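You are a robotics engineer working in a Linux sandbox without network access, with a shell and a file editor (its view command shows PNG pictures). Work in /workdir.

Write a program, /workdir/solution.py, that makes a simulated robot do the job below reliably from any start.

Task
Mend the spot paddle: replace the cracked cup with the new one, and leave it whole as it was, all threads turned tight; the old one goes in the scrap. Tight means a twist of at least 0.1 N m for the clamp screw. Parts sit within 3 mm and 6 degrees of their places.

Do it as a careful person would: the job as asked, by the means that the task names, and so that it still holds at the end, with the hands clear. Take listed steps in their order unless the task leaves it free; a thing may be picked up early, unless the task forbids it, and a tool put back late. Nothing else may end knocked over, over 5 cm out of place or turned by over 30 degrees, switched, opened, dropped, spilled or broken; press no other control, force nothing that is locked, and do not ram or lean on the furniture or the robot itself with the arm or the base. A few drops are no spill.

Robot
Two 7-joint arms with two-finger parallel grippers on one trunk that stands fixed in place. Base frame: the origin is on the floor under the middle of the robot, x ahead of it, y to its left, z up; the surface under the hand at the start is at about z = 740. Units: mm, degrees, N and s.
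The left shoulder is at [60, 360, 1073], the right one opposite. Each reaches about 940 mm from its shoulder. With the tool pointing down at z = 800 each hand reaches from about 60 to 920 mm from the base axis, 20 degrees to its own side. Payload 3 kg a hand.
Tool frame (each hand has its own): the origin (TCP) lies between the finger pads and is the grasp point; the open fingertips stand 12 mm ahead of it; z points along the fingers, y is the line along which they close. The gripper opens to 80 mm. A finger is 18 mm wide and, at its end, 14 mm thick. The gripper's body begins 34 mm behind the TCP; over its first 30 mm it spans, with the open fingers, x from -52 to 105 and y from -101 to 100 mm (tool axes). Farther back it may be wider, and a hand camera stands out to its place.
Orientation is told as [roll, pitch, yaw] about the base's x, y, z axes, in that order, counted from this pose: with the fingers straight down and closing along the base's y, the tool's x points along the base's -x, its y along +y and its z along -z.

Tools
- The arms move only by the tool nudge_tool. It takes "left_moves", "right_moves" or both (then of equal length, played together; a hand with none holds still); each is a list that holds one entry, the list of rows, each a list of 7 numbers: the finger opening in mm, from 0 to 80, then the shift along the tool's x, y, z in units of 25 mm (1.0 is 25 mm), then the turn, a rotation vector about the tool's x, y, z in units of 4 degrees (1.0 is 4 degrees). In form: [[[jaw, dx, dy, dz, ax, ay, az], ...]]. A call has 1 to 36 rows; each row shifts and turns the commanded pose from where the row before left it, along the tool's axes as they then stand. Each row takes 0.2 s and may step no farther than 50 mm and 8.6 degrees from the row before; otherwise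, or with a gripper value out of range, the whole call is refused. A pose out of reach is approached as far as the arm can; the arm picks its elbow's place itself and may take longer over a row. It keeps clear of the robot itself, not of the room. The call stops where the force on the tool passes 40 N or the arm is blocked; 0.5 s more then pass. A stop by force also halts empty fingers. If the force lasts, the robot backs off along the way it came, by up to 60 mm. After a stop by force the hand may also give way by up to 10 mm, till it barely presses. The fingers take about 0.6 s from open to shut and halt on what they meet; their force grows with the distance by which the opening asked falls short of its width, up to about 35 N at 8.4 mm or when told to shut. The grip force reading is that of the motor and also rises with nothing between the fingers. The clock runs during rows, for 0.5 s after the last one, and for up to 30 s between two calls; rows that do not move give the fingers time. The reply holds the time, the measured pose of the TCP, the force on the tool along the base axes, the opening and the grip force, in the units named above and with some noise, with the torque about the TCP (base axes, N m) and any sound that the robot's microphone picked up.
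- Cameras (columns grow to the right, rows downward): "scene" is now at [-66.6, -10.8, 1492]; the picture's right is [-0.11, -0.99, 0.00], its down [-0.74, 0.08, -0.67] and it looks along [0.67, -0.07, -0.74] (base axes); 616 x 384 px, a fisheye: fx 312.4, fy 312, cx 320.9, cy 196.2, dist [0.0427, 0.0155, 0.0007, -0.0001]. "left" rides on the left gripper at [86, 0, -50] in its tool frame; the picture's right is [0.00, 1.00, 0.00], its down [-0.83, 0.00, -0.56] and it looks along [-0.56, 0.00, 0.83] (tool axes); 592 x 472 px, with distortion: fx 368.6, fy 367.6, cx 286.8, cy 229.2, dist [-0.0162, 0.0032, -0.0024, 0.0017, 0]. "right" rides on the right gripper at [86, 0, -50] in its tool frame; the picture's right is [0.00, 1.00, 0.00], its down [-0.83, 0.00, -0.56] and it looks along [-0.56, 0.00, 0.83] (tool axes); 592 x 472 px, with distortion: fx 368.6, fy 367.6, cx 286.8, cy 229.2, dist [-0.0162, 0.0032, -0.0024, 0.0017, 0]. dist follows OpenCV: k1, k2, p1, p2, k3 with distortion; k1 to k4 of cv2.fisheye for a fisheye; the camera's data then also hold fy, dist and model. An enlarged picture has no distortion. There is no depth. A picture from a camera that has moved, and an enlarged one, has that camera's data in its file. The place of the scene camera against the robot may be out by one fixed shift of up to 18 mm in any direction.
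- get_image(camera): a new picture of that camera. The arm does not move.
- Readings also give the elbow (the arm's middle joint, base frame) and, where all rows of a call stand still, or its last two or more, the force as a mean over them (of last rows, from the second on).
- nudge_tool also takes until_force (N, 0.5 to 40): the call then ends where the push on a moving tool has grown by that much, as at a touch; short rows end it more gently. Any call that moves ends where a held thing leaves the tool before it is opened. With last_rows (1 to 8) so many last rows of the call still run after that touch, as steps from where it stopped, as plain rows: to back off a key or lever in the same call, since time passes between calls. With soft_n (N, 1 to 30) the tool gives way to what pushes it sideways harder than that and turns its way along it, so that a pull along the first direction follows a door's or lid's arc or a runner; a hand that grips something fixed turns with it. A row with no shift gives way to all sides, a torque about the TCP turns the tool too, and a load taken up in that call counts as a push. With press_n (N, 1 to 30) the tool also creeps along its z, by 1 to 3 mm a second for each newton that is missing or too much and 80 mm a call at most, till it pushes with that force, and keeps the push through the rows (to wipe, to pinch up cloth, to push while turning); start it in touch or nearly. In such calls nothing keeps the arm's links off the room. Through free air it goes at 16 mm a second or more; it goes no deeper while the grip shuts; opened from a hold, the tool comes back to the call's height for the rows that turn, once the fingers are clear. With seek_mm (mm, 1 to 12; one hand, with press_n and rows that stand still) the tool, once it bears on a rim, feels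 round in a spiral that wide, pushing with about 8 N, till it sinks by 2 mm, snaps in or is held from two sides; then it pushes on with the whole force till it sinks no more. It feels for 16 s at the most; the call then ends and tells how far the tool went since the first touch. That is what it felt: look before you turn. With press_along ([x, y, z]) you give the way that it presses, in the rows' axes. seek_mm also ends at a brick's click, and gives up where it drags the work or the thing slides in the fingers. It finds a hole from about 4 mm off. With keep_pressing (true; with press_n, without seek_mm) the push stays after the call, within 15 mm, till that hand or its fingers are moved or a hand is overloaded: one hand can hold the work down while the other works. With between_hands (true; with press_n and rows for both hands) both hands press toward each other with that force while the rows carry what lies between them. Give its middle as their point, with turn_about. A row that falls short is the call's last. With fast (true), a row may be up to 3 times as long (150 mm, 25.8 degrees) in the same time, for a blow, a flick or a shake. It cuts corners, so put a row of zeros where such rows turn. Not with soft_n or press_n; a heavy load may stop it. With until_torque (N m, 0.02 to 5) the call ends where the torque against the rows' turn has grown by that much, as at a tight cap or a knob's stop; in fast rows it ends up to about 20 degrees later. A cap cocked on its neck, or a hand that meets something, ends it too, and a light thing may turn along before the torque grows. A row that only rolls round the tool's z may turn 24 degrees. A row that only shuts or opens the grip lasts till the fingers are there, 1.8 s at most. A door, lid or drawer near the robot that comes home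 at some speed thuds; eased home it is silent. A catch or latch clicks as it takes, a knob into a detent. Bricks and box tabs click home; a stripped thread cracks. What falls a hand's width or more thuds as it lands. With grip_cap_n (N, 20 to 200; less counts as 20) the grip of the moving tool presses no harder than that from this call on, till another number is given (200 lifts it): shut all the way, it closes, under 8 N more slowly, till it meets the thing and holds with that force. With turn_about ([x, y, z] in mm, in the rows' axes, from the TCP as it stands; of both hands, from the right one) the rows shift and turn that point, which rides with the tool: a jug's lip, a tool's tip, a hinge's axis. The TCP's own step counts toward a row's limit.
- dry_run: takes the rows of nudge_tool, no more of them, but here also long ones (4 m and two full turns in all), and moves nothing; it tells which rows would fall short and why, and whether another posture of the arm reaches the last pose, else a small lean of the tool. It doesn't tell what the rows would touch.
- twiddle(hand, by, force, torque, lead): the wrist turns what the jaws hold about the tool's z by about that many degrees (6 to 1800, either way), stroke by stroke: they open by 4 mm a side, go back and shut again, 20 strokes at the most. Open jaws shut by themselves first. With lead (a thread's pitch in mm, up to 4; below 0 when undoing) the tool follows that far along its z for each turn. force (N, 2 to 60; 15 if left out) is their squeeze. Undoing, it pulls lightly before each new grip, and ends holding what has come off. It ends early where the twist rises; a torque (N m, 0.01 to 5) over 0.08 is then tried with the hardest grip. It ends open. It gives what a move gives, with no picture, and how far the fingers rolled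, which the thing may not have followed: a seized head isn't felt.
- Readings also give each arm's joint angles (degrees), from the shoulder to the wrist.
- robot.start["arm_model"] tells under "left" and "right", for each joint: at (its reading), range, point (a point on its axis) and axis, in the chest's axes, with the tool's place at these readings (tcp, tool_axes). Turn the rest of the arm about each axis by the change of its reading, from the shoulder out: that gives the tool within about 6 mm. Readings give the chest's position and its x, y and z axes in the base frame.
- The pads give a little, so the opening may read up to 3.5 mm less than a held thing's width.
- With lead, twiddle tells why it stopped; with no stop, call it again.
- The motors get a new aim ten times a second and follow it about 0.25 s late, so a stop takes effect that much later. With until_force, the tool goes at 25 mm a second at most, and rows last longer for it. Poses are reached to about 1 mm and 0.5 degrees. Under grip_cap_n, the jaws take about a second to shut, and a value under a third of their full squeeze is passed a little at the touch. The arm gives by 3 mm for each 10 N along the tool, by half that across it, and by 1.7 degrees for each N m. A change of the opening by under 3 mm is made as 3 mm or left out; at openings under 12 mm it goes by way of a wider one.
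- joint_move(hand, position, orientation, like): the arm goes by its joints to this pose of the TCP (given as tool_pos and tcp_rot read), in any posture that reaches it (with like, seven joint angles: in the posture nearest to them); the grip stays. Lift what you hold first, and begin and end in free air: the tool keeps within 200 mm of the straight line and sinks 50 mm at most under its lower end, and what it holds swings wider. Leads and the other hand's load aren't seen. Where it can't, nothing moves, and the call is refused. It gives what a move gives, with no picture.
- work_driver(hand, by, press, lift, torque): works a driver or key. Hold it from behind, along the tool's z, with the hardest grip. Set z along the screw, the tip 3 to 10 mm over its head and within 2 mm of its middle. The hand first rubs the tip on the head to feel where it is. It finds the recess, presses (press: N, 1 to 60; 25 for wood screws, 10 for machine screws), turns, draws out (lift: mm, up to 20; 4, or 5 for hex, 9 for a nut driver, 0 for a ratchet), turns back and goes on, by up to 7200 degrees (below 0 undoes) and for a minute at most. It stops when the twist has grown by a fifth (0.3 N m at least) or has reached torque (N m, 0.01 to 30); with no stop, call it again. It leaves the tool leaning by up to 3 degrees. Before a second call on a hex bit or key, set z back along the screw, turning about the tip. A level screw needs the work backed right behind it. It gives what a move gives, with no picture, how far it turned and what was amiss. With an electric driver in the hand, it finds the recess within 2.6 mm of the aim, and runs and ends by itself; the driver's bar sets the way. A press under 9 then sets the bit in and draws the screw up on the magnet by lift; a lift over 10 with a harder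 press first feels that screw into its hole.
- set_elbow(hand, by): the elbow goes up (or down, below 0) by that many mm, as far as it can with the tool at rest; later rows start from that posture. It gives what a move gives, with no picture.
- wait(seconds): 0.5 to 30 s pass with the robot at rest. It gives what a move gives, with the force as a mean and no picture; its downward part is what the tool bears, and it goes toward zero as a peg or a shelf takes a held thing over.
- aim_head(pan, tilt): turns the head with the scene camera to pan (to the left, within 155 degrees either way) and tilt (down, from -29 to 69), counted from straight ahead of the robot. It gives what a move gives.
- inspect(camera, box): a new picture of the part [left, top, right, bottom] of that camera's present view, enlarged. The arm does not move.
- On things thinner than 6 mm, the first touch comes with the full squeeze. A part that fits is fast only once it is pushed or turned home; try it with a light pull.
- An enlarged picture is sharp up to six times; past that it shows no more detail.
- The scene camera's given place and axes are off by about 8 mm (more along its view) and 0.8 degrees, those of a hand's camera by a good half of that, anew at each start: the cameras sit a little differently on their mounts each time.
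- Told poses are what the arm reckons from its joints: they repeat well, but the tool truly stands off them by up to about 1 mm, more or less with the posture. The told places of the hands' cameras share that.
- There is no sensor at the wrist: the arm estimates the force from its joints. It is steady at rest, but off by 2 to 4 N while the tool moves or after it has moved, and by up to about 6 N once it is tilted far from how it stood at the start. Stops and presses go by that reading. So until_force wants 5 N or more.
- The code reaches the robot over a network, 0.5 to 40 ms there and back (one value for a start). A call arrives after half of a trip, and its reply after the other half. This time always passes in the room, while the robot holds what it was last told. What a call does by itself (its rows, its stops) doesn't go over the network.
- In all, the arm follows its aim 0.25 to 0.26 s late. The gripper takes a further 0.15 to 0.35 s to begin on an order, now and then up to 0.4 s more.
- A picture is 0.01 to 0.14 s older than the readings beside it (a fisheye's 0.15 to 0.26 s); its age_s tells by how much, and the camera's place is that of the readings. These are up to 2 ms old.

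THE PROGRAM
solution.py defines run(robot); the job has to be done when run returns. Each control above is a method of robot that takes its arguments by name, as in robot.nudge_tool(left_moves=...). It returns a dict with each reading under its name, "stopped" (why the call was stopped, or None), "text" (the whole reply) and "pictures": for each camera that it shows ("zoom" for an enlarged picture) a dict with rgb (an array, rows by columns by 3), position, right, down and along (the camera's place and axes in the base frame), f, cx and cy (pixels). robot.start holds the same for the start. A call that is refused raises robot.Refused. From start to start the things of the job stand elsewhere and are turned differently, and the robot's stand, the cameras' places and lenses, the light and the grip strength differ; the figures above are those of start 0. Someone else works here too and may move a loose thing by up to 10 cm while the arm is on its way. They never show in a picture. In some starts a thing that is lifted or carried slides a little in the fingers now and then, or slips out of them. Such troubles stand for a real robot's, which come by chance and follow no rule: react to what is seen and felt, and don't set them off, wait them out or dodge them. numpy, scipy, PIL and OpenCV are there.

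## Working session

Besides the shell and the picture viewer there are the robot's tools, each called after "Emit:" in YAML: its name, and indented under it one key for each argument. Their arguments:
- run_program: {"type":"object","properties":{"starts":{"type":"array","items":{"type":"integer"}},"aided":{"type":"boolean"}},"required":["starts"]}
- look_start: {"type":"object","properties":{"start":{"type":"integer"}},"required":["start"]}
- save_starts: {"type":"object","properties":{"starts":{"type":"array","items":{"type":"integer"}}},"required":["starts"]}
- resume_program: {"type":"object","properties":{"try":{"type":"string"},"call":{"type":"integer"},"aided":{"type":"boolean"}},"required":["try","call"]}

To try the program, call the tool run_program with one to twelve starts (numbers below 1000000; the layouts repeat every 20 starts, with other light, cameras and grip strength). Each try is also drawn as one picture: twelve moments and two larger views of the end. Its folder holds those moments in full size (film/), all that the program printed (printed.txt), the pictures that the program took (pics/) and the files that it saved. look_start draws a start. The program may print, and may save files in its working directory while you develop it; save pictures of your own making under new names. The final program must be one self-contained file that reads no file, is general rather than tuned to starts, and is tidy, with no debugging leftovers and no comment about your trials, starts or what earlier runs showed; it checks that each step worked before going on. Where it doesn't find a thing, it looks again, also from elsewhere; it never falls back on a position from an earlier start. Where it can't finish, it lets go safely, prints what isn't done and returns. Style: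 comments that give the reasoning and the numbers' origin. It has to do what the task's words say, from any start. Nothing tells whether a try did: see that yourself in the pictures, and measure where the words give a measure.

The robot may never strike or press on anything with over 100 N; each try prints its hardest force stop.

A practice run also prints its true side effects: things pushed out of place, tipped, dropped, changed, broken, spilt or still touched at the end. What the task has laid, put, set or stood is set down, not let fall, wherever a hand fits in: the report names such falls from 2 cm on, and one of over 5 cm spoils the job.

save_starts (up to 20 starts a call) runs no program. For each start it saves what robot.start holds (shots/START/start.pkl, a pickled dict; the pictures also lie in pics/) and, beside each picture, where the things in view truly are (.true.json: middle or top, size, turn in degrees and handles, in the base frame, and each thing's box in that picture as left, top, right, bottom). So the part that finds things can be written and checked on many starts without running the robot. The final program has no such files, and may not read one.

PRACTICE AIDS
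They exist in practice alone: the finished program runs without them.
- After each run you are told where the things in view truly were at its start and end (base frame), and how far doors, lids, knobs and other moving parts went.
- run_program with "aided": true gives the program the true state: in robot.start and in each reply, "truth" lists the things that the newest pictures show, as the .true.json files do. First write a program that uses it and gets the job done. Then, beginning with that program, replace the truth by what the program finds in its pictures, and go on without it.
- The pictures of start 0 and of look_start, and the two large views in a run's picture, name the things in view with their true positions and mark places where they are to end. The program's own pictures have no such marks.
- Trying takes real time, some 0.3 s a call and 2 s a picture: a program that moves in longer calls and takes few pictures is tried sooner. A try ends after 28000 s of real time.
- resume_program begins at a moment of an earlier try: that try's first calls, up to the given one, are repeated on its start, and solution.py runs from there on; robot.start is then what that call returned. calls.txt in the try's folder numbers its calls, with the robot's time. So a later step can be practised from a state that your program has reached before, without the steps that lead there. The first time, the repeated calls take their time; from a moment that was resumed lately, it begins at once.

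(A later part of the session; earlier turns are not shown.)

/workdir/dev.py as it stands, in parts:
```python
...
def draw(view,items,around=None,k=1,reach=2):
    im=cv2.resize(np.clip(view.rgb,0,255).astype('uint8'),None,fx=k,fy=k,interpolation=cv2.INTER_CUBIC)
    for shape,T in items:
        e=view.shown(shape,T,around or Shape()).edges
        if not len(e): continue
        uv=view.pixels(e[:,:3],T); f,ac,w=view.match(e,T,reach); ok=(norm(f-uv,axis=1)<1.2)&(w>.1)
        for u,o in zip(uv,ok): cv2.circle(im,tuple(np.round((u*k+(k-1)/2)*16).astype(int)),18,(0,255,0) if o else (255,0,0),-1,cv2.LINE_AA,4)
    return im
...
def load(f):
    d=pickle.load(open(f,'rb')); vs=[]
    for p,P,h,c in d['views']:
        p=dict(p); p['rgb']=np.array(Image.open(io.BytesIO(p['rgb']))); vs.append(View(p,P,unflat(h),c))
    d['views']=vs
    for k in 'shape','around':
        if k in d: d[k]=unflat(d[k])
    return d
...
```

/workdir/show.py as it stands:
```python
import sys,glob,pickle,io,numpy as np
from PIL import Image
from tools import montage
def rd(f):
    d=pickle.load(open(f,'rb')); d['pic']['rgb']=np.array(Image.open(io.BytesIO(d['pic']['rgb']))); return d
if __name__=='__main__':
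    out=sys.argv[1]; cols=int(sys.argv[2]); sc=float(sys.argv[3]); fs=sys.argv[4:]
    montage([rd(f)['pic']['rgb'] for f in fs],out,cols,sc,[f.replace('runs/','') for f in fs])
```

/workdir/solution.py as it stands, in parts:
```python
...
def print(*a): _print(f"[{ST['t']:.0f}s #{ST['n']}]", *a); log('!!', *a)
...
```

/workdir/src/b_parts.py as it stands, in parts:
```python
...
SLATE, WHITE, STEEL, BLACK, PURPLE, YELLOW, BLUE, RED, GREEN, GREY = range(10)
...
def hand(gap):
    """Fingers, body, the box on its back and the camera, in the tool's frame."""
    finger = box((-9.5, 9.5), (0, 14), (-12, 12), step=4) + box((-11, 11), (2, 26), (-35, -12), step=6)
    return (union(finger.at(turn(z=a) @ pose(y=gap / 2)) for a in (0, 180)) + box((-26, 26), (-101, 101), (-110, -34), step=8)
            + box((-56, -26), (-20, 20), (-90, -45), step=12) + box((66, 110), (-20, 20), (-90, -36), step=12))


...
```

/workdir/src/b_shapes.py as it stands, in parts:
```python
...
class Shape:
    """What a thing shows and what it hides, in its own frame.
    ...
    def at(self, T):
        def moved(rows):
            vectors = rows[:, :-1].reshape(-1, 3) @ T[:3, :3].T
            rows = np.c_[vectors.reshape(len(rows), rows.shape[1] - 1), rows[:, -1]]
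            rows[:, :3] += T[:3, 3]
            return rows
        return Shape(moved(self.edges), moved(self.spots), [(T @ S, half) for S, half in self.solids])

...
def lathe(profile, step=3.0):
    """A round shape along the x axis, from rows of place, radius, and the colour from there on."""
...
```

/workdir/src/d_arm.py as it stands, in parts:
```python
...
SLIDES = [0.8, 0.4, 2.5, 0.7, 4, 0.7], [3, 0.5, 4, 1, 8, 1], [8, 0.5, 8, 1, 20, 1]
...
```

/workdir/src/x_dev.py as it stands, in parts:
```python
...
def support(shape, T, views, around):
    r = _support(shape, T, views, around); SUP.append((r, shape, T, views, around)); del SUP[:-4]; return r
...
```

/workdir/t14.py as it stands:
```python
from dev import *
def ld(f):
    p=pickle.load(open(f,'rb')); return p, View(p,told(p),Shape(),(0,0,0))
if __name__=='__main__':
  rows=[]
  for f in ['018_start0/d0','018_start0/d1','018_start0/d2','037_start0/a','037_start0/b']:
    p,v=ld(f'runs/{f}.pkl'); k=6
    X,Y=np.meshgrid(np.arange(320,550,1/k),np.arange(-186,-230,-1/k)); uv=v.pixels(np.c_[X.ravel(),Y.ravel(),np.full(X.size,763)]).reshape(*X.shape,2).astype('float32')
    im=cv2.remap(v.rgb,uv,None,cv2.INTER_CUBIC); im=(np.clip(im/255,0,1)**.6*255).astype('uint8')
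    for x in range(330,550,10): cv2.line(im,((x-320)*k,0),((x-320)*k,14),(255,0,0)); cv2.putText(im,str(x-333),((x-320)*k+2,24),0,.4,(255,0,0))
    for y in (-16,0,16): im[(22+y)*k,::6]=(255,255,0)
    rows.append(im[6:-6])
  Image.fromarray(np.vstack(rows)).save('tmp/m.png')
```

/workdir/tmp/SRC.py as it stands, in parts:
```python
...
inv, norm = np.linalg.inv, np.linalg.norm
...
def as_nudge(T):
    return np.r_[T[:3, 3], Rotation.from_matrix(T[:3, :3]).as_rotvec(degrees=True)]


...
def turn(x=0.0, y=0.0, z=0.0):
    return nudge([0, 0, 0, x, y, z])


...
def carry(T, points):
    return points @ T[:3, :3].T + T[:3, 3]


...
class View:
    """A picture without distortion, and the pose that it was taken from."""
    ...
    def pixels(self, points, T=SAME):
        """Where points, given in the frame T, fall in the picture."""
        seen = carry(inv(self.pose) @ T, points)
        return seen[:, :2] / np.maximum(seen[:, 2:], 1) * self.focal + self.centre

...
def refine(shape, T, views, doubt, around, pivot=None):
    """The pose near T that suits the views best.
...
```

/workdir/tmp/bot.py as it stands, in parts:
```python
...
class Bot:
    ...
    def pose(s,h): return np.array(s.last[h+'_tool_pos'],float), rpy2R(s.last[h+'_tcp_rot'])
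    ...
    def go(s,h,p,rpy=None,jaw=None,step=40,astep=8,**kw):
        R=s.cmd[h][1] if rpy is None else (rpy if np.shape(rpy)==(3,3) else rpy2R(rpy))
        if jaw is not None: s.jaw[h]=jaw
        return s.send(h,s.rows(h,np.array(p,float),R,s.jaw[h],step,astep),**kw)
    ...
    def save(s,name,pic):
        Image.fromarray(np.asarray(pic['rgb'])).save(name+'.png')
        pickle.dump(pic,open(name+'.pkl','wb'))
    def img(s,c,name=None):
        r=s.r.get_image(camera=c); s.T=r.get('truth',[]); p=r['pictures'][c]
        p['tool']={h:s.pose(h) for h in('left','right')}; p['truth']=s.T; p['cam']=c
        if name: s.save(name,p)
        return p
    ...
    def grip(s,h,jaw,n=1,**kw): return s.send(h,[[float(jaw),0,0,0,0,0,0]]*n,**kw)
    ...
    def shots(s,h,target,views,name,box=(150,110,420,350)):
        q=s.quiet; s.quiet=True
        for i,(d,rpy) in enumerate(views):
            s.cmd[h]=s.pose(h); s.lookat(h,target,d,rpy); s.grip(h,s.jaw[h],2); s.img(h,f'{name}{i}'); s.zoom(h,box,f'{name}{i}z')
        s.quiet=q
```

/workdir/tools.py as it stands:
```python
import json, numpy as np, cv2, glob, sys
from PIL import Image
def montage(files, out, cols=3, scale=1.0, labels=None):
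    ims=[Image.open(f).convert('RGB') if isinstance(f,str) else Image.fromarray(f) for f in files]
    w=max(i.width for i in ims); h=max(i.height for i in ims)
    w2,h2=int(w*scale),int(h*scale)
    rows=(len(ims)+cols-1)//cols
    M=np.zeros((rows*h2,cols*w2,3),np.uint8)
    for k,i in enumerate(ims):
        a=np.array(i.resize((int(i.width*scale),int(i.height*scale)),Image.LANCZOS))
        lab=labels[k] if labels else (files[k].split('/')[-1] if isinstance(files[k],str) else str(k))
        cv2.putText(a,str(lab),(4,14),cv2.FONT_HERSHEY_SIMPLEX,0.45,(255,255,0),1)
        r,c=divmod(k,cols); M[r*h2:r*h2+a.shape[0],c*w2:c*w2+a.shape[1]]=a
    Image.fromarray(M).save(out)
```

```bash
cd /workdir && grep -v "^  " runs/038_start200/log.txt | cut -c1-170 | sed -n 7,18p; cat ov.py tmp/bot.py; python ov.py 038_200 2 1.0 10 12 19 23
```

```text
SEEK v5 screwdriver (array([ 357.3, -211.3,  759. ,  -11. ,    2. ,    0.8]), [0.73, 0.91], 'ERR [ 0.8 -2.5 -6.8] yaw -89.0 tilt 11/0') 0.4
FIT v6 screwdriver True 0.61 0.92 at [ 355.  -207.7  764.     0.    -0.     0.8]  ERR [-1.5  1.4  1. ] yaw -89.2 tilt 0/0
> bring left screw cover board [-122.  190.    8.    0.    0.    0.]
FIT v7 carrier True 0.87 0.87 at [455.6  50.4 747.7   0.   -0.1   0.1] moved [ 0.   0.1 -0.4  0.  -0.1  0. ] ERR [ 0.6  0.4 -0.8] yaw 0.1 tilt 0/0
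> pick left screw cover [  0.    0.   14.  127.3 127.3   0. ]
> put left board [-122.  190.    8.    0.    0.    0.]
HELD v8 screw cover 0.93 [ 0.3 -0.2 -0.5 -0.  -0.3  0.1] ERR [ 0.6 -0.2 -0.8] yaw 0.3 tilt 0/0
FIT v9 screw cover True 0.91 0.72 at [363.  239.9 755.8   0.1   0.    0.2] moved [-0.  -0.2 -0.1  0.1  0.   0. ] ERR [-0.  -0.2 -0.2] yaw 0.2 tilt 0/0
> use_driver 1
FIT v10 screwdriver True 0.75 0.72 at [ 349.6 -207.8  763.7    0.    -0.1   -0.6] moved [-5.4 -0.1 -0.3  0.  -0.1 -1.4] ERR [-6.9 -0.6  0.8] yaw 89.4 tilt 0/0
> pick right screwdriver [  0.   0.   0.   0. 180.   0.]
!! Trying again: the fingers missed the screwdriver.
import sys,glob,numpy as np
from PIL import Image
from tools import montage
# ov.py run cols scale n n n   (or run:n)
run=sys.argv[1]; fs=[]
for a in sys.argv[4:]:
    r,n=(a.split(':') if ':' in a else (run,a)); fs.append(glob.glob(f'runs/{r.replace("_","_start")}/v{int(n):03d}_*.jpg')[0])
montage([np.array(Image.open(f)) for f in fs],'tmp/m.png',int(sys.argv[2]),float(sys.argv[3]),[f[5:].replace('start','') for f in fs])
import numpy as np, cv2
from scipy.spatial.transform import Rotation as Rot
from PIL import Image
import pickle
R0=np.diag([-1.,1.,-1.])
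def rpy2R(rpy): return Rot.from_euler('xyz',rpy,degrees=True).as_matrix()@R0
def R2rpy(R): return Rot.from_matrix(R@R0.T).as_euler('xyz',degrees=True)
class Bot:
    def __init__(s,robot):
        s.r=robot; s.last=robot.start
        if 'left_tool_pos' not in s.last: s.last=robot.wait(seconds=0.5)
        s.jaw={h:(min(80,s.last[h+'_finger_gap']) if s.last[h+'_grasp_force']<5 else 0) for h in('left','right')}
        s.cmd={h:s.pose(h) for h in('left','right')}; s.quiet=False; s.T=s.last.get('truth',[])
    def pose(s,h): return np.array(s.last[h+'_tool_pos'],float), rpy2R(s.last[h+'_tcp_rot'])
    def rows(s,h,p,R,jaw,step=40,astep=8):
        p0,Ra=s.cmd[h]
        rv=Rot.from_matrix(Ra.T@R).as_rotvec(degrees=True)
        n=int(max(1,np.ceil(np.linalg.norm(p-p0)/step),np.ceil(np.linalg.norm(rv)/astep)))
        out=[]; Rc=Ra
        for i in range(n):
            d=Rc.T@(p-p0)/n
            out.append([float(jaw),*map(float,d/25),*map(float,rv/n/4)])
            Rc=Rc@Rot.from_rotvec(rv/n,degrees=True).as_matrix()
        return out
    def send(s,h,rows,**kw):
        while rows:
            part=rows[:36]; rows=rows[36:]
            s.last=s.r.nudge_tool(**{h+'_moves':[part]},**kw)
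            p,R=s.cmd[h]
            for r in part:
                p=p+R@np.array(r[1:4])*25; R=R@Rot.from_rotvec(np.array(r[4:])*4,degrees=True).as_matrix()
            s.cmd[h]=(p,R); s.jaw[h]=part[-1][0]
            if s.last['stopped'] or 'press_n' in kw or 'soft_n' in kw:
                s.cmd[h]=s.pose(h)
                if s.last['stopped']: break
        s.say(h)
        return s.last
    def go(s,h,p,rpy=None,jaw=None,step=40,astep=8,**kw):
        R=s.cmd[h][1] if rpy is None else (rpy if np.shape(rpy)==(3,3) else rpy2R(rpy))
        if jaw is not None: s.jaw[h]=jaw
        return s.send(h,s.rows(h,np.array(p,float),R,s.jaw[h],step,astep),**kw)
    def fine(s,h,p,rpy,tol=0.25,n=4):
        R=rpy if np.shape(rpy)==(3,3) else rpy2R(rpy); p=np.array(p,float)
        for i in range(n):
            pm,Rm=s.pose(h); pc,Rc=s.cmd[h]
            if np.linalg.norm(pm-p)<tol and Rot.from_matrix(R@Rm.T).magnitude()<np.radians(.3): break
            s.go(h,pc+(p-pm),R@Rm.T@Rc)
    def say(s,h):
        if s.quiet: return
        l=s.last; e=s.pose(h)[0]-s.cmd[h][0]
        print(h[0],l['time'],l[h+'_tool_pos'],l[h+'_tcp_rot'],'e',e.round(1),'F',l.get(h+'_mean force',l[h+'_wrist_force']),'T',l[h+'_wrist_torque'],'gap',l[h+'_finger_gap'],l[h+'_grasp_force'],(l['stopped'] or '')[:60],[(k,v) for k,v in l.items() if 'sound' in k or 'hear' in k] or '')
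    def save(s,name,pic):
        Image.fromarray(np.asarray(pic['rgb'])).save(name+'.png')
        pickle.dump(pic,open(name+'.pkl','wb'))
    def img(s,c,name=None):
        r=s.r.get_image(camera=c); s.T=r.get('truth',[]); p=r['pictures'][c]
        p['tool']={h:s.pose(h) for h in('left','right')}; p['truth']=s.T; p['cam']=c
        if name: s.save(name,p)
        return p
    def zoom(s,c,box,name=None):
        r=s.r.inspect(camera=c,box=[int(b) for b in box]); s.T=r.get('truth',[]); p=r['pictures']['zoom']
        p['tool']={h:s.pose(h) for h in('left','right')}; p['truth']=s.T; p['cam']=c
        if name: s.save(name,p)
        return p
    def lookat(s,h,target,dist,rpy,**kw):
        R=rpy2R(rpy); cam=np.array(target,float)-dist*(R@np.array([-.562,0,.827]))
        return s.go(h,cam-R@np.array([86,0,-50.]),R,**kw)
    def grip(s,h,jaw,n=1,**kw): return s.send(h,[[float(jaw),0,0,0,0,0,0]]*n,**kw)
    def rel(s,h,d,**kw):
        p,R=s.cmd[h]; return s.go(h,p+np.array(d,float),R,**kw)
    def wait(s,t,h='left'):
        s.last=s.r.wait(seconds=t); s.say(h); return s.last
    def truth(s,names=None):
        for t in s.last.get('truth',[]):
            if 'centre' in t and (names is None or any(n in t['name'] for n in names)): print('   T',t['name'],t['centre'],t['yaw'],t['tilt'],t['foot_top_z'])
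    def find(s,name):
        return [t for t in s.last.get('truth',[]) if t['name']==name]
    def to(s,h,p,rpy=None,**kw):
        # re-sync from the measured pose, then move, then correct once
        R=s.cmd[h][1] if rpy is None else rpy2R(rpy)
        s.cmd[h]=s.pose(h); s.go(h,p,R,**kw); s.cmd[h]=s.pose(h)
    def down(s,h,p,rpy,**kw):
        s.cmd[h]=s.pose(h); return s.go(h,p,rpy,**kw)
    def shots(s,h,target,views,name,box=(150,110,420,350)):
        q=s.quiet; s.quiet=True
        for i,(d,rpy) in enumerate(views):
            s.cmd[h]=s.pose(h); s.lookat(h,target,d,rpy); s.grip(h,s.jaw[h],2); s.img(h,f'{name}{i}'); s.zoom(h,box,f'{name}{i}z')
        s.quiet=q
```

View /workdir/tmp/m.png

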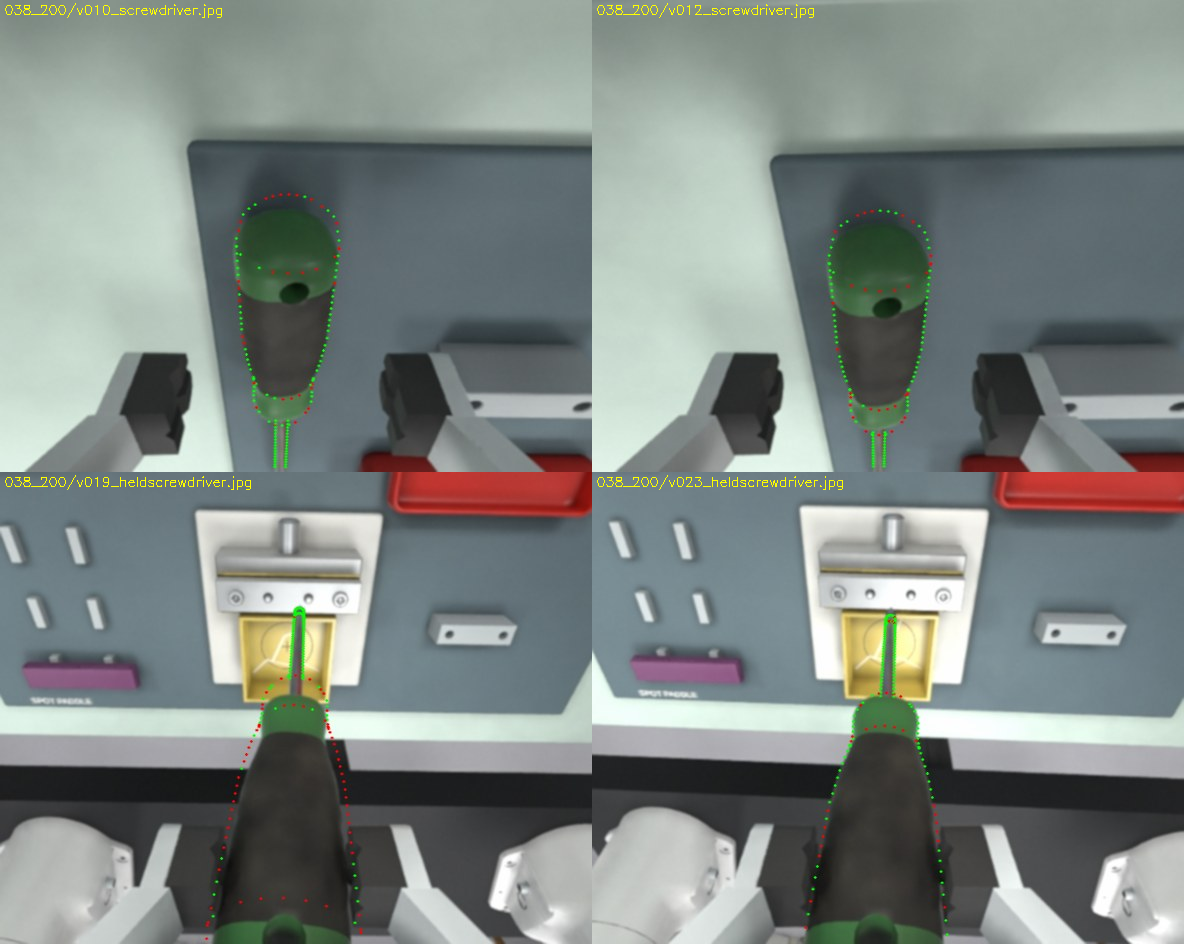

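```bash
cd /workdir && cat t15.py; sed -n 38,46p runs/038_start200/calls.txt | cut -c1-150; grep -n "^  4[0-2] " runs/038_start200/log.txt | cut -c1-120
cat > tmp/e1.py <<'EOF'

def run(robot):
    b=Bot(robot); b.quiet=True; h='right'
    b.img(h); t=[t for t in b.T if 'screwdriver' in t['name']][0]; print(t)
    c=np.array(t['centre'],float); end=c[0]-102
    b.shots(h,c+[-50,0,0],[(170,[0,0,90]),(170,[0,-33,90]),(170,[0,0,0]),(170,[0,0,170])],'drv',box=(100,90,480,390))
    b.cmd[h]=b.pose(h)
    b.go(h,[end+30,c[1],830],[0,0,90],jaw=50)
    b.go(h,[end+30,c[1],830],[0,0,0])
    b.go(h,[end+30,c[1],763.5],[0,0,0],step=8)
    for x in (30,45,60,75,35,26,22,18,15,12):
        b.go(h,[end+x,c[1],763.5],jaw=50,step=8); b.grip(h,0); g=b.last['right_finger_gap']; b.grip(h,0,3); g2=b.last['right_finger_gap']; p=b.last['right_tool_pos']; b.grip(h,50); b.img(h)
        t=[t for t in b.T if 'screwdriver' in t['name']][0]
        print(x,g,g2,p,t['centre'],t['yaw'],t['tilt'],b.last['right_grasp_force'])
        c=np.array(t['centre'],float); end=c[0]-102
EOF
cat tmp/bot.py tmp/e1.py > solution.py
```

```text
from t14 import *
S.COLOURS=np.r_[S.COLOURS,[(-0.5,-0.5,4.0,.3,.3,.9)]]; G=8
PROF=[(-23,3,G),(-21.5,10,G),(-17.5,14.5,G),(-11,16.2,BLACK),(30,16,BLACK),(43,14.8,BLACK),(56,12.6,G),(64,12.2,G),(73,12.8,G),(78,11.2,G),(80.5,7,G),(81,2.5,STEEL),(167,2.5,BLACK),(176,2.5,BLACK),(181,.6,BLACK)]
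D=lathe(PROF); print(len(D.edges),len(D.spots))
ims=[]
for f in ['018_start0/d0','018_start0/d1','018_start0/d2','037_start0/a','037_start0/e','037_start0/g90','020_start0/h1','020_start0/h1z']:
    p,v=ld(f'runs/{f}.pkl'); h=p['cam']; P,R=p['tool'][h]; tool=np.eye(4); tool[:3,:3]=R; tool[:3,3]=P
    T0=pose(356,-208,763) if P[2]<925 or 'd' in f.split('/')[1] else tool@turn(y=-90)@pose(-4 if '037' in f else 2)
    v.hiding=hand(32 if '/d' not in f and '/a' not in f else 50).at(tool)
    T=refine(D,T0,[v],[4,4,2,1.5,1.5,1.5],Shape()); T=refine(D,T,[v],[1,1,1,.5,.5,.5],Shape())
    sh=v.shown(D,T,Shape()); t=v.tints_at(v.pixels(sh.spots[:,:3],T))
    print(f,as_nudge(inv(T0)@T),np.round(support(D,T,[v],Shape()),2),[ (np.median(t[sh.spots[:,6]==c],0),t[sh.spots[:,6]==c].std(0)) for c in (G,BLACK) if (sh.spots[:,6]==c).any()])
    im=draw(v,[(D,T)],k=2); ims.append(im[:944,380:780])
Image.fromarray(np.vstack([np.hstack(ims[:4]),np.hstack(ims[4:])])).resize((1300,1534)).save('tmp/m.png')
38 67.0 s nudge_tool
39 67.0 s get_image
40 71.5 s nudge_tool
41 75.1 s nudge_tool
42 75.1 s get_image
43 76.6 s nudge_tool
44 79.1 s nudge_tool
45 80.0 s nudge_tool
46 81.9 s nudge_tool
43:  40 71.5 l [420.0, 560.4, 1049.3] [-0.1, 0.0, -0.2] F[-0.6, -0.5, 0.8] T-0.07 [] gap 34.4 j7 -0.9  
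44:  41 75.1 r [355.0, -207.8, 809.9] [-0.1, -0.2, 0.8] F[-0.3, 0.1, 0.2] T0.1 [] gap 50.0 j7 4.0  
```

Emit:
resume_program:
  try: "038_start200"
  call: 41
  aided: true

```text
start 200: the program ran to its end; ended at 147 s after 70 calls; force stops 0; side effects: none; picture: runs/039_start200/film.png
truly, at the start (base frame, mm): new cup middle [595.0, 250.0, 765.0], turned -90.0 degrees; rubber pad strip middle [455.0, 50.0, 794.0], turned -90.0 degrees; clamp bar middle [455.0, 50.0, 801.0], turned -90.0 degrees; screw cover middle [455.0, 50.0, 813.0], turned -90.0 degrees; cracked cup middle [414.0, 50.0, 783.0], turned -90.0 degrees; scrap top [575.0, -90.0, 752.0], turned -90.0 degrees; red scrap tray middle [575.0, -90.0, 760.0], turned -90.0 degrees; cross screwdriver middle [435.0, -208.0, 763.0], turned 0.0 degrees; paddle carrier middle [427.0, 50.0, 780.0], turned -90.0 degrees; spot paddle board middle [485.0, 50.0, 756.0], turned -90.0 degrees; spot paddle leaflet middle [786.0, 60.0, 873.0], turned -86.0 degrees
truly, at the end (base frame, mm): new cup middle [595.0, 250.0, 765.0], turned -90.0 degrees; rubber pad strip middle [455.0, 50.0, 794.0], turned -90.0 degrees; clamp bar middle [455.0, 50.0, 801.0], turned -90.0 degrees; screw cover middle [363.0, 240.0, 762.0], turned -90.0 degrees; cracked cup middle [414.0, 50.0, 783.0], turned -90.0 degrees; scrap top [575.0, -90.0, 752.0], turned -90.0 degrees; cross screwdriver middle [435.0, -207.0, 763.0], turned 0.0 degrees; red scrap tray middle [575.0, -90.0, 760.0], turned -90.0 degrees; paddle carrier middle [427.0, 50.0, 780.0], turned -90.0 degrees; spot paddle board middle [485.0, 50.0, 756.0], turned -90.0 degrees; sponge middle [640.0, 820.0, 820.0]
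truly, parts that move: disinfectant spray trigger turns from 0 (shut) to 22 (open) degrees: -0 at the start, -0 to -0 on the way, -0 at the end
{'name': 'cross screwdriver', 'centre': [435.0, -208.0, 763.0], 'size': [204.0, 34.0, 31.0], 'yaw': 0.0, 'tilt': 0, 'foot_top_z': [748.0, 779.0], 'handles': [[379.0, -208.0, 763.0]]}
30 32.4 32.4 [362.6, -208.3, 763.3] [435.0, -208.0, 763.0] 0.0 0 0.0
45 32.8 32.8 [377.8, -207.9, 763.0] [435.0, -207.0, 763.0] 0.0 0 0.2
60 32.0 32.0 [392.4, -207.4, 762.9] [435.0, -207.0, 763.0] -1.0 0 0.1
75 28.4 28.4 [407.8, -207.3, 763.5] [435.0, -207.0, 763.0] -1.0 0 0.0
35 32.4 32.4 [367.6, -207.2, 763.5] [435.0, -207.0, 763.0] -1.0 0 0.1
26 32.4 32.4 [358.6, -206.8, 763.8] [435.0, -207.0, 763.0] -1.0 0 0.0
22 32.4 32.4 [354.6, -207.0, 764.0] [435.0, -207.0, 763.0] 0.0 0 0.0
18 32.4 32.4 [350.8, -206.6, 763.0] [435.0, -207.0, 763.0] -1.0 0 0.1
15 26.4 26.4 [347.9, -206.8, 763.0] [435.0, -207.0, 763.0] -1.0 0 0.1
12 26.8 26.8 [344.8, -206.4, 763.3] [435.0, -207.0, 763.0] 0.0 0 0.1
```

```bash
cd /workdir && cat t14.py | head -30; ls runs/039_start200/; python -c "
from tools import montage
import numpy as np
from PIL import Image
fs=['runs/039_start200/drv%dz.png'%i for i in range(4)]
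ims=[np.array(Image.open(f)) for f in fs]; print(ims[0].shape)
montage(ims,'tmp/m.png',2,0.9,fs)"
```

```text
from dev import *
def ld(f):
    p=pickle.load(open(f,'rb')); return p, View(p,told(p),Shape(),(0,0,0))
if __name__=='__main__':
  rows=[]
  for f in ['018_start0/d0','018_start0/d1','018_start0/d2','037_start0/a','037_start0/b']:
    p,v=ld(f'runs/{f}.pkl'); k=6
    X,Y=np.meshgrid(np.arange(320,550,1/k),np.arange(-186,-230,-1/k)); uv=v.pixels(np.c_[X.ravel(),Y.ravel(),np.full(X.size,763)]).reshape(*X.shape,2).astype('float32')
    im=cv2.remap(v.rgb,uv,None,cv2.INTER_CUBIC); im=(np.clip(im/255,0,1)**.6*255).astype('uint8')
    for x in range(330,550,10): cv2.line(im,((x-320)*k,0),((x-320)*k,14),(255,0,0)); cv2.putText(im,str(x-333),((x-320)*k+2,24),0,.4,(255,0,0))
    for y in (-16,0,16): im[(22+y)*k,::6]=(255,255,0)
    rows.append(im[6:-6])
  Image.fromarray(np.vstack(rows)).save('tmp/m.png')
calls.txt
drv0.pkl
drv0.png
drv0z.pkl
drv0z.png
drv1.pkl
drv1.png
drv1z.pkl
drv1z.png
drv2.pkl
drv2.png
drv2z.pkl
drv2z.png
drv3.pkl
drv3.png
drv3z.pkl
drv3z.png
film
film.png
pics
printed.txt
solution.py
(476, 592, 3)
```

View /workdir/tmp/m.png

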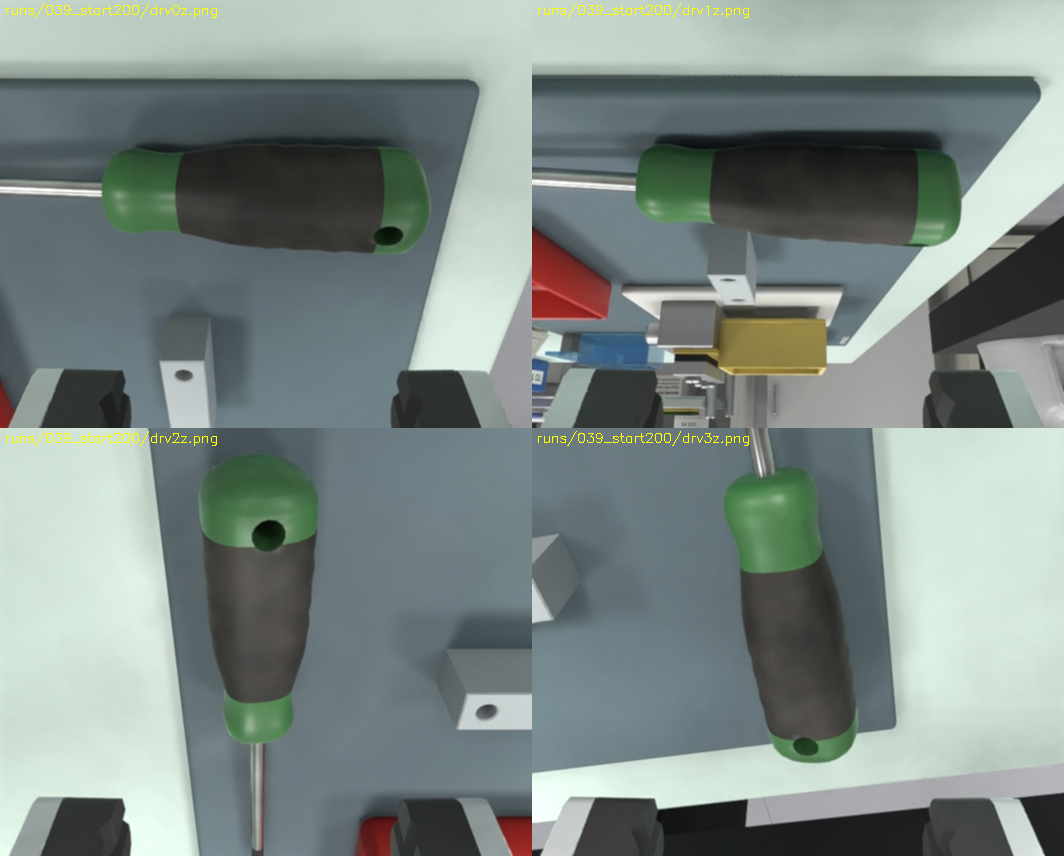

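```bash
cd /workdir && cat dev.py | head -40; ls runs/038_start200/*.pkl | head -20
```

```text
import sys,glob,pickle,io,os,time,numpy as np,types,cv2
from PIL import Image
from tools import montage
from show import rd
np.set_printoptions(suppress=True,linewidth=200,precision=2)
def build(files):
    src=''.join(open('/workdir/src/'+f).read() for f in files); open('/workdir/tmp/SRC.py','w').write(src); m=types.ModuleType('S'); sys.modules['S']=m; exec(compile(src,'/workdir/tmp/SRC.py','exec'),m.__dict__); return m
S=build([f for f in sorted(os.listdir('/workdir/src'),key=lambda f:f.replace('b_parts','b_z')) if f[0] in 'abcde' and f.endswith('.py')]); globals().update({k:v for k,v in S.__dict__.items() if not k.startswith('__')})
def pic(run,label):
    f=glob.glob(f'{run}/???_{label}.pkl'); return rd(sorted(f)[-1]) if f else None
RUNS=['runs/023_start100']+sorted(glob.glob('runs/024_*'))
def tcp(d):
    h=d['cam']; T=np.eye(4); T[:3,:3]=Rotation.from_euler('xyz',d['read'][h+'_tcp_rot'],degrees=True).as_matrix(); T[:3,3]=d['read'][h+'_tool_pos']; return T@DOWN
def told(p):
    T=np.eye(4); T[:3,:3]=Rotation.from_matrix(np.c_[p['right'],p['down'],p['along']]).as_matrix(); T[:3,3]=p['position']; return T
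def truth(d,name):
    OFF={'spot paddle board':(0,0,8),'paddle carrier':(28,0,0),'screw cover':(0,0,0),'clamp bar':(0,0,0),'rubber pad strip':(0,0,0),'new cup':(40.5,0,23),'cracked cup':(40.5,0,23),'red scrap tray':(0,0,0)}
    t=[t for t in d['truth'] if t['name']==name]
    if not t: return None
    t=t[0]; return pose(*t['centre'][:2],t['foot_top_z'][0],t['yaw']+90)@pose(*OFF[name])
def mkview(d,mount=None,cast=(0,0,0)):
    T=tcp(d); gap=d['read'][d['cam']+'_finger_gap']; v=View(d['pic'],told(d['pic']) if mount is None else T@mount,hand(gap).at(T),cast); v.tool=T; v.gap=gap; return v
def draw(view,items,around=None,k=1,reach=2):
    im=cv2.resize(np.clip(view.rgb,0,255).astype('uint8'),None,fx=k,fy=k,interpolation=cv2.INTER_CUBIC)
    for shape,T in items:
        e=view.shown(shape,T,around or Shape()).edges
        if not len(e): continue
        uv=view.pixels(e[:,:3],T); f,ac,w=view.match(e,T,reach); ok=(norm(f-uv,axis=1)<1.2)&(w>.1)
        for u,o in zip(uv,ok): cv2.circle(im,tuple(np.round((u*k+(k-1)/2)*16).astype(int)),18,(0,255,0) if o else (255,0,0),-1,cv2.LINE_AA,4)
    return im
OLD,NEW,STRIP,BAR=cup(YELLOW),cup(BLUE),slat(5,BLACK),slat(9,STEEL)
def assembly(names):
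    return CARRIER+union(s.at(T) for n,s,T in (('old',OLD,pose(z=41)),('new',NEW,pose(z=41)),('strip',STRIP,pose(z=44)),('bar',BAR,pose(z=49)),('s1',SCREW,pose(0,36,58)),('s2',SCREW,pose(0,-36,58)),('cover',COVER,pose(z=59))) if n in names)
def unflat(f): return Shape(*f)
def load(f):
    d=pickle.load(open(f,'rb')); vs=[]
    for p,P,h,c in d['views']:
        p=dict(p); p['rgb']=np.array(Image.open(io.BytesIO(p['rgb']))); vs.append(View(p,P,unflat(h),c))
    d['views']=vs
    for k in 'shape','around':
runs/038_start200/d013_seekscrewdriver.pkl
runs/038_start200/d014_fitscrewdriver.pkl
runs/038_start200/d016_heldscrewdriver.pkl
runs/038_start200/d019_heldscrewdriver.pkl
runs/038_start200/d021_heldscrewdriver.pkl
runs/038_start200/d023_heldscrewdriver.pkl
runs/038_start200/d025_heldscrewdriver.pkl
runs/038_start200/d027_heldscrewdriver.pkl
```

```bash
cd /workdir && cat > t16.py <<'EOF'
from dev import *
h=load('runs/038_start200/d019_heldscrewdriver.pkl'); mount=h['views'][0].pose; cast=h['views'][0].rawcast if hasattr(h['views'][0],'rawcast') else 0
def ld(f):
    p=pickle.load(open(f,'rb')); P,R=p['tool']['right']; tool=np.eye(4); tool[:3,:3]=R; tool[:3,3]=P
    return View(p,tool@mount,hand(50).at(tool),(0,0,0))
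if __name__=='__main__':
  rows=[]; k=9
  for f in ['drv0z','drv1z','drv0','drv1']:
    v=ld(f'runs/039_start200/{f}.pkl'); o=np.array([333,-208,763.]); w=np.cross([1,0,0],v.pose[:3,3]-o); w/=norm(w)
    kk=k if 'z' in f else 5
    X,Y=np.meshgrid(np.arange(0,1300)/kk-5,np.arange(-20,20,1/kk)); uv=v.pixels(o+X.ravel()[:,None]*[1,0,0]+Y.ravel()[:,None]*w).reshape(*X.shape,2).astype('float32')
    im=cv2.remap(v.rgb,uv,None,cv2.INTER_CUBIC); im=(np.clip(im/255,0,1)**.6*255).astype('uint8')
    for x in range(0,250,5):
        im[::8,(x+5)*kk]=(255,0,0) if x%10==0 else (255,255,255)
        if x%10==0: cv2.putText(im,str(x),((x+5)*kk+2,12),0,.4,(255,0,0))
        if (x+10)*kk>=1300: break
    for y in (-15,-10,-5,0,5,10,15): im[(20+y)*kk,::8]=(255,255,0)
    rows.append(im)
  Image.fromarray(np.vstack(rows)).save('tmp/m.png')
EOF
python t16.py
```

```text
(no output)
```

View /workdir/tmp/m.png

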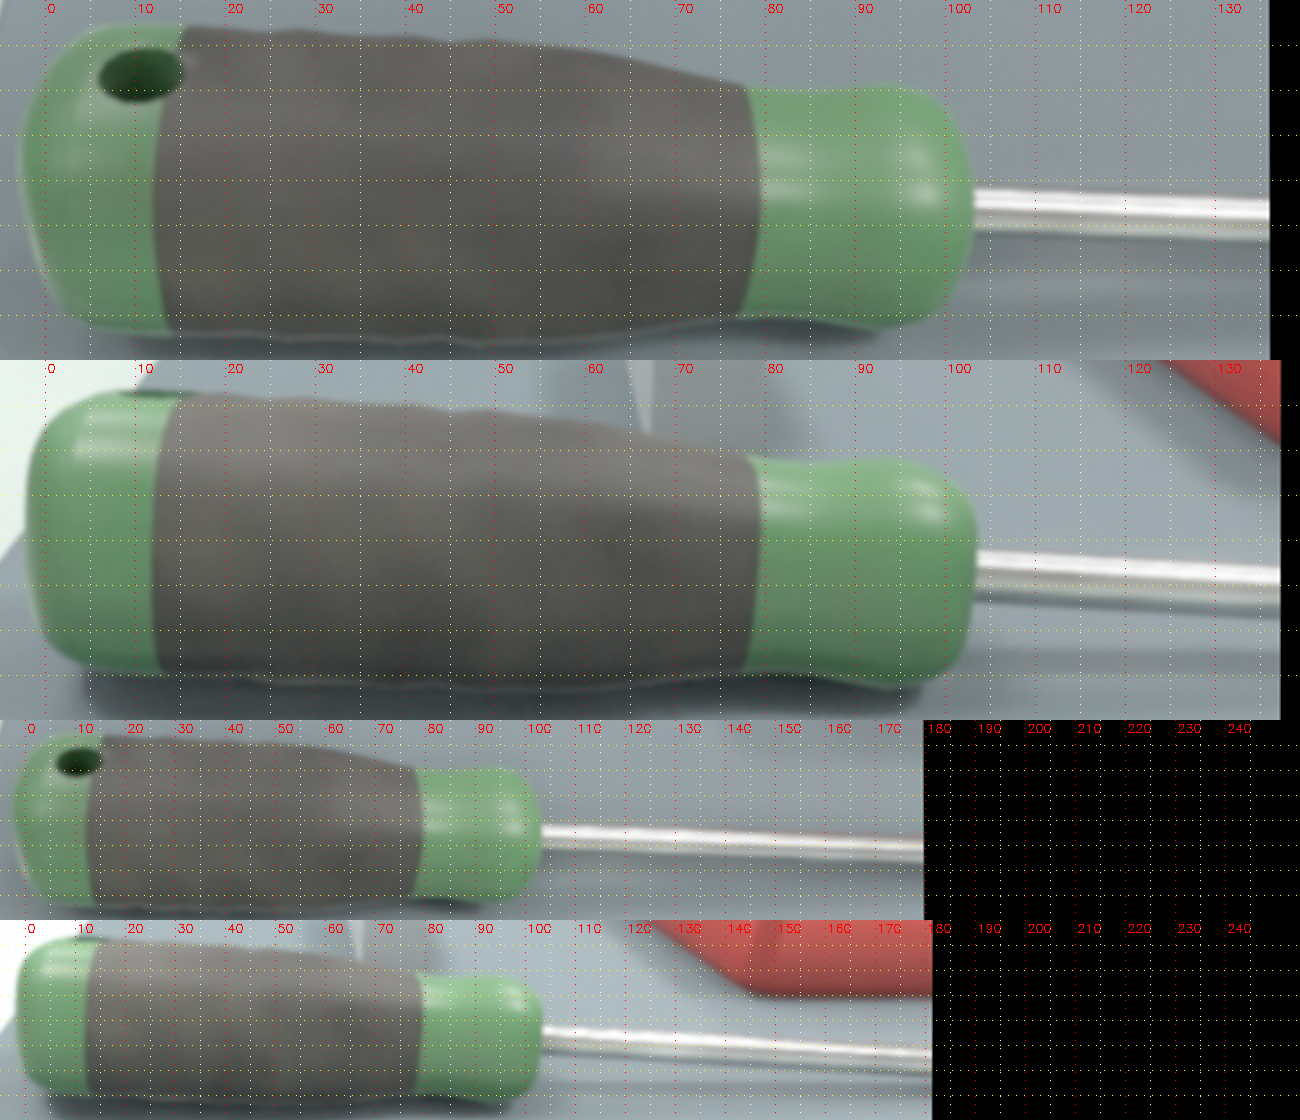

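```bash
cd /workdir && cat > t17.py <<'EOF'
from t16 import *
import sys
def model(k=1.0,rb=2.6):
    P=[(-34.5,3,GREEN),(-33,9,GREEN),(-30.5,13.5,GREEN),(-27,16,GREEN),(-18.5,17,GREY),(18,16.4,GREY),(30,15.6,GREY),(46,12.8,GREEN),(53,12.6,GREEN),(61,13.3,GREEN),(66,12.3,GREEN),(69.5,9,GREEN)]
    return lathe([(x,r*k,c) for x,r,c in P]+[(71,rb,STEEL),(158,rb,BLACK),(167,rb,BLACK),(172,.8,BLACK)])
ims=[]
for k,rb in ((1,2.5),(1,2.9),(.96,2.5),(.96,2.9)):
  D=model(k,rb); print(k,rb)
  for i in range(4):
    v=ld(f'runs/039_start200/drv{i}.pkl'); T0=pose(365,-208,763)@turn(y=2.3)
    T=refine(D,T0,[v],[3,3,.5,.5,.5,2],Shape()); print('  lying',i,as_nudge(inv(T0)@T),np.round(support(D,T,[v],Shape()),2))
    if (k,rb)==(1,2.5) and i>1: ims.append(draw(v,[(D,T)],k=2)[:,380:780])
  for f in sorted(glob.glob('runs/038_start20?/d*_heldscrewdriver.pkl')):
    d=load(f); v=d['views'][0]; t=[t for t in d['truth'] if 'screwdriver' in t['name']][0]; c=carry(inv(d['tool']),np.array(t['centre'],float))
    if c[2]<30: continue
    T0=turn(y=-90)@pose(9)
    best=-1
    for doubt in SLIDES+([8,.5,8,1,20,1],):
        T=refine(D,T0,[v],doubt,Shape(),pivot=np.array([0,0,8])); s=support(D,T,[v],Shape())[0]
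        if s>best+.02: best,B=s,T
    print('  ',f[-32:-20],'true',c,'err',carry(B,np.array([70,0,0]))-c,'org',B[:3,3],'tip',carry(B,np.array([172,0,0])),round(best,2))
    if (k,rb)==(1,2.5) and len(ims)<4: ims.append(draw(v,[(D,B)],k=2)[:,380:780])
Image.fromarray(np.hstack(ims)).save('tmp/m.png')
EOF
python t17.py
```

```text
1 2.5
  lying 0 [-0.79 -0.34 -0.04  0.04  0.03 -1.01] [0.69 0.85]
  lying 1 [-1.09 -2.56 -0.25  0.01 -0.   -0.29] [0.66 0.62]
  lying 2 [-2.64 -0.5  -0.27 -0.01 -0.03  0.18] [0.66 0.73]
  lying 3 [-0.45 -0.45 -0.12  0.03 -0.05 -0.7 ] [0.67 0.86]
   tart200/d019 true [-10.12   2.78  78.72] err [ 6.74  0.36 -6.37] org [-8.4   0.16  2.6 ] tip [  3.94   7.5  173.99] 0.77
   tart200/d021 true [-10.56   2.71  78.52] err [3.95 0.32 0.29] org [-12.89   0.15   9.15] tip [  2.55   7.22 180.31] 0.69
   tart200/d023 true [-10.4    1.83  78.88] err [ 3.74  1.21 -1.33] org [-11.9    0.26   7.8 ] tip [  0.99   7.08 179.18] 0.74
   tart200/d025 true [-11.14   2.09  77.94] err [ 7.21  1.02 -5.36] org [-9.03  0.03  2.82] tip [  3.49   7.62 174.2 ] 0.72
   tart200/d027 true [-11.53   2.16  78.58] err [2.17 0.49 1.88] org [-13.46   0.16  10.63] tip [ -3.38   6.28 182.22] 0.81
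   tart203/d011 true [-7.88 -0.73 77.1 ] err [2.82 0.33 2.54] org [-9.06 -0.06  9.76] tip [  0.76  -0.89 181.47] 0.77
   tart203/d013 true [-7.59 -0.53 79.87] err [2.03 0.02 3.  ] org [-9.77 -0.1  13.  ] tip [  0.56  -1.1  184.69] 0.81
   tart203/d015 true [-7.65 -0.1  79.65] err [1.67 0.55 3.4 ] org [-10.13  -0.12  13.18] tip [  0.06   1.27 184.87] 0.75
   tart203/d017 true [-7.67 -0.35 80.08] err [ 3.52  0.87 -0.16] org [-10.64   0.01  10.23] tip [  5.29   1.26 181.48] 0.81
1 2.9
  lying 0 [-0.86 -0.57 -0.01  0.03  0.04 -0.66] [0.69 0.85]
  lying 1 [-1.12 -2.68 -0.3   0.03  0.04 -0.91] [0.75 0.6 ]
  lying 2 [ 0.63 -0.7  -0.1   0.01 -0.1  -0.27] [0.63 0.79]
  lying 3 [-0.39 -0.53 -0.04  0.02 -0.02 -0.4 ] [0.66 0.89]
   tart200/d019 true [-10.12   2.78  78.72] err [2.05 0.61 0.22] org [-11.3    0.37   9.08] tip [ -3.36   7.8  180.74] 0.79
   tart200/d021 true [-10.56   2.71  78.52] err [3.47 0.65 1.68] org [-12.66   0.23  10.49] tip [  1.05   7.92 181.78] 0.81
   tart200/d023 true [-10.4    1.83  78.88] err [0.66 1.36 1.06] org [-13.19   0.31  10.09] tip [ -4.7    7.4  181.74] 0.8
   tart200/d025 true [-11.14   2.09  77.94] err [3.87 1.02 0.44] org [-11.85   0.14   8.59] tip [ -0.59   7.44 180.06] 0.79
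   tart200/d027 true [-11.53   2.16  78.58] err [2.07 0.89 2.17] org [-13.86   0.06  10.96] tip [ -3.03   7.41 182.46] 0.87
   tart203/d011 true [-7.88 -0.73 77.1 ] err [1.97 0.53 2.74] org [-10.16  -0.1    9.97] tip [  0.28  -0.34 181.65] 0.87
   tart203/d013 true [-7.59 -0.53 79.87] err [3.43 0.35 3.15] org [-9.89 -0.11 13.25] tip [  4.19  -0.26 184.68] 0.87
   tart203/d015 true [-7.65 -0.1  79.65] err [1.76 0.28 3.18] org [-9.83 -0.16 12.94] tip [ -0.17   0.69 184.67] 0.86
   tart203/d017 true [-7.67 -0.35 80.08] err [2.5  0.75 0.09] org [-9.08  0.21 10.28] tip [  0.52   0.69 182.01] 0.88
0.96 2.5
  lying 0 [-0.77 -1.03 -0.06  0.03  0.01 -0.68] [0.7  0.89]
  lying 1 [-0.83 -1.41 -0.09  0.08  0.18 -1.96] [0.72 0.65]
  lying 2 [-1.03  0.03 -0.03  0.04  0.08 -0.99] [0.75 0.92]
  lying 3 [-0.32 -0.01 -0.04  0.04 -0.02 -1.11] [0.75 0.9 ]
   tart200/d019 true [-10.12   2.78  78.72] err [ 6.46  0.47 -3.76] org [-8.16  0.35  5.16] tip [  2.91   7.5  176.66] 0.8
   tart200/d021 true [-10.56   2.71  78.52] err [11.25  0.32 -9.84] org [-5.45 -0.01 -0.99] tip [  9.64   7.47 170.19] 0.8
   tart200/d023 true [-10.4    1.83  78.88] err [ 7.78  1.22 -6.29] org [-6.1   0.36  2.74] tip [  2.46   6.98 174.4 ] 0.67
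   tart200/d025 true [-11.14   2.09  77.94] err [ 8.26  1.05 -4.61] org [-8.96  0.1   3.66] tip [  5.97   7.57 174.85] 0.82
   tart200/d027 true [-11.53   2.16  78.58] err [ 5.35  0.39 -2.12] org [-9.1   0.14  6.56] tip [ -1.9    6.07 178.31] 0.75
   tart203/d011 true [-7.88 -0.73 77.1 ] err [ 6.    0.59 -2.87] org [-5.27  0.3   4.31] tip [  3.05  -0.79 176.11] 0.76
   tart203/d013 true [-7.59 -0.53 79.87] err [ 9.16  0.68 -7.63] org [-3.23  0.24  2.41] tip [  8.57   0.04 174.  ] 0.83
   tart203/d015 true [-7.65 -0.1  79.65] err [ 5.87  0.52 -2.9 ] org [-4.48 -0.15  6.81] tip [  2.16   1.25 178.67] 0.72
   tart203/d017 true [-7.67 -0.35 80.08] err [ 7.21  0.89 -4.92] org [-5.34  0.08  5.33] tip [  6.63   1.22 176.91] 0.8
0.96 2.9
  lying 0 [-0.79 -1.01 -0.03  0.05  0.04 -1.27] [0.78 0.88]
  lying 1 [-0.82 -1.17 -0.11  0.07  0.15 -1.77] [0.77 0.65]
  lying 2 [-0.5  -0.08 -0.04  0.01 -0.01 -0.36] [0.75 0.84]
  lying 3 [-0.19  0.   -0.09  0.02 -0.06 -0.74] [0.75 0.94]
   tart200/d019 true [-10.12   2.78  78.72] err [ 5.26  0.5  -2.09] org [-9.48  0.09  6.85] tip [  1.88   7.94 178.3 ] 0.82
   tart200/d021 true [-10.56   2.71  78.52] err [ 7.77  0.59 -3.36] org [-9.4   0.18  5.55] tip [  6.85   7.87 176.61] 0.82
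   tart200/d023 true [-10.4    1.83  78.88] err [ 4.94  1.26 -2.54] org [-9.86  0.11  6.55] tip [  0.96   7.44 178.05] 0.83
   tart200/d025 true [-11.14   2.09  77.94] err [ 6.9   1.02 -0.93] org [-9.8   0.16  7.29] tip [  3.84   7.42 178.6 ] 0.82
   tart200/d027 true [-11.53   2.16  78.58] err [4.38 0.93 0.35] org [-10.36   0.03   9.07] tip [ -2.46   7.55 180.73] 0.86
   tart203/d011 true [-7.88 -0.73 77.1 ] err [ 5.04  0.68 -2.04] org [-6.08  0.14  5.13] tip [  1.88  -0.33 176.95] 0.83
   tart203/d013 true [-7.59 -0.53 79.87] err [4.14 0.35 1.03] org [-6.26 -0.06 10.96] tip [  0.64  -0.33 182.82] 0.85
   tart203/d015 true [-7.65 -0.1  79.65] err [4.78 0.3  0.62] org [-5.33 -0.11 10.32] tip [  0.7    0.65 182.21] 0.84
   tart203/d017 true [-7.67 -0.35 80.08] err [ 5.37  0.67 -0.54] org [-7.2  -0.01  9.71] tip [  4.82   0.79 181.29] 0.87
```

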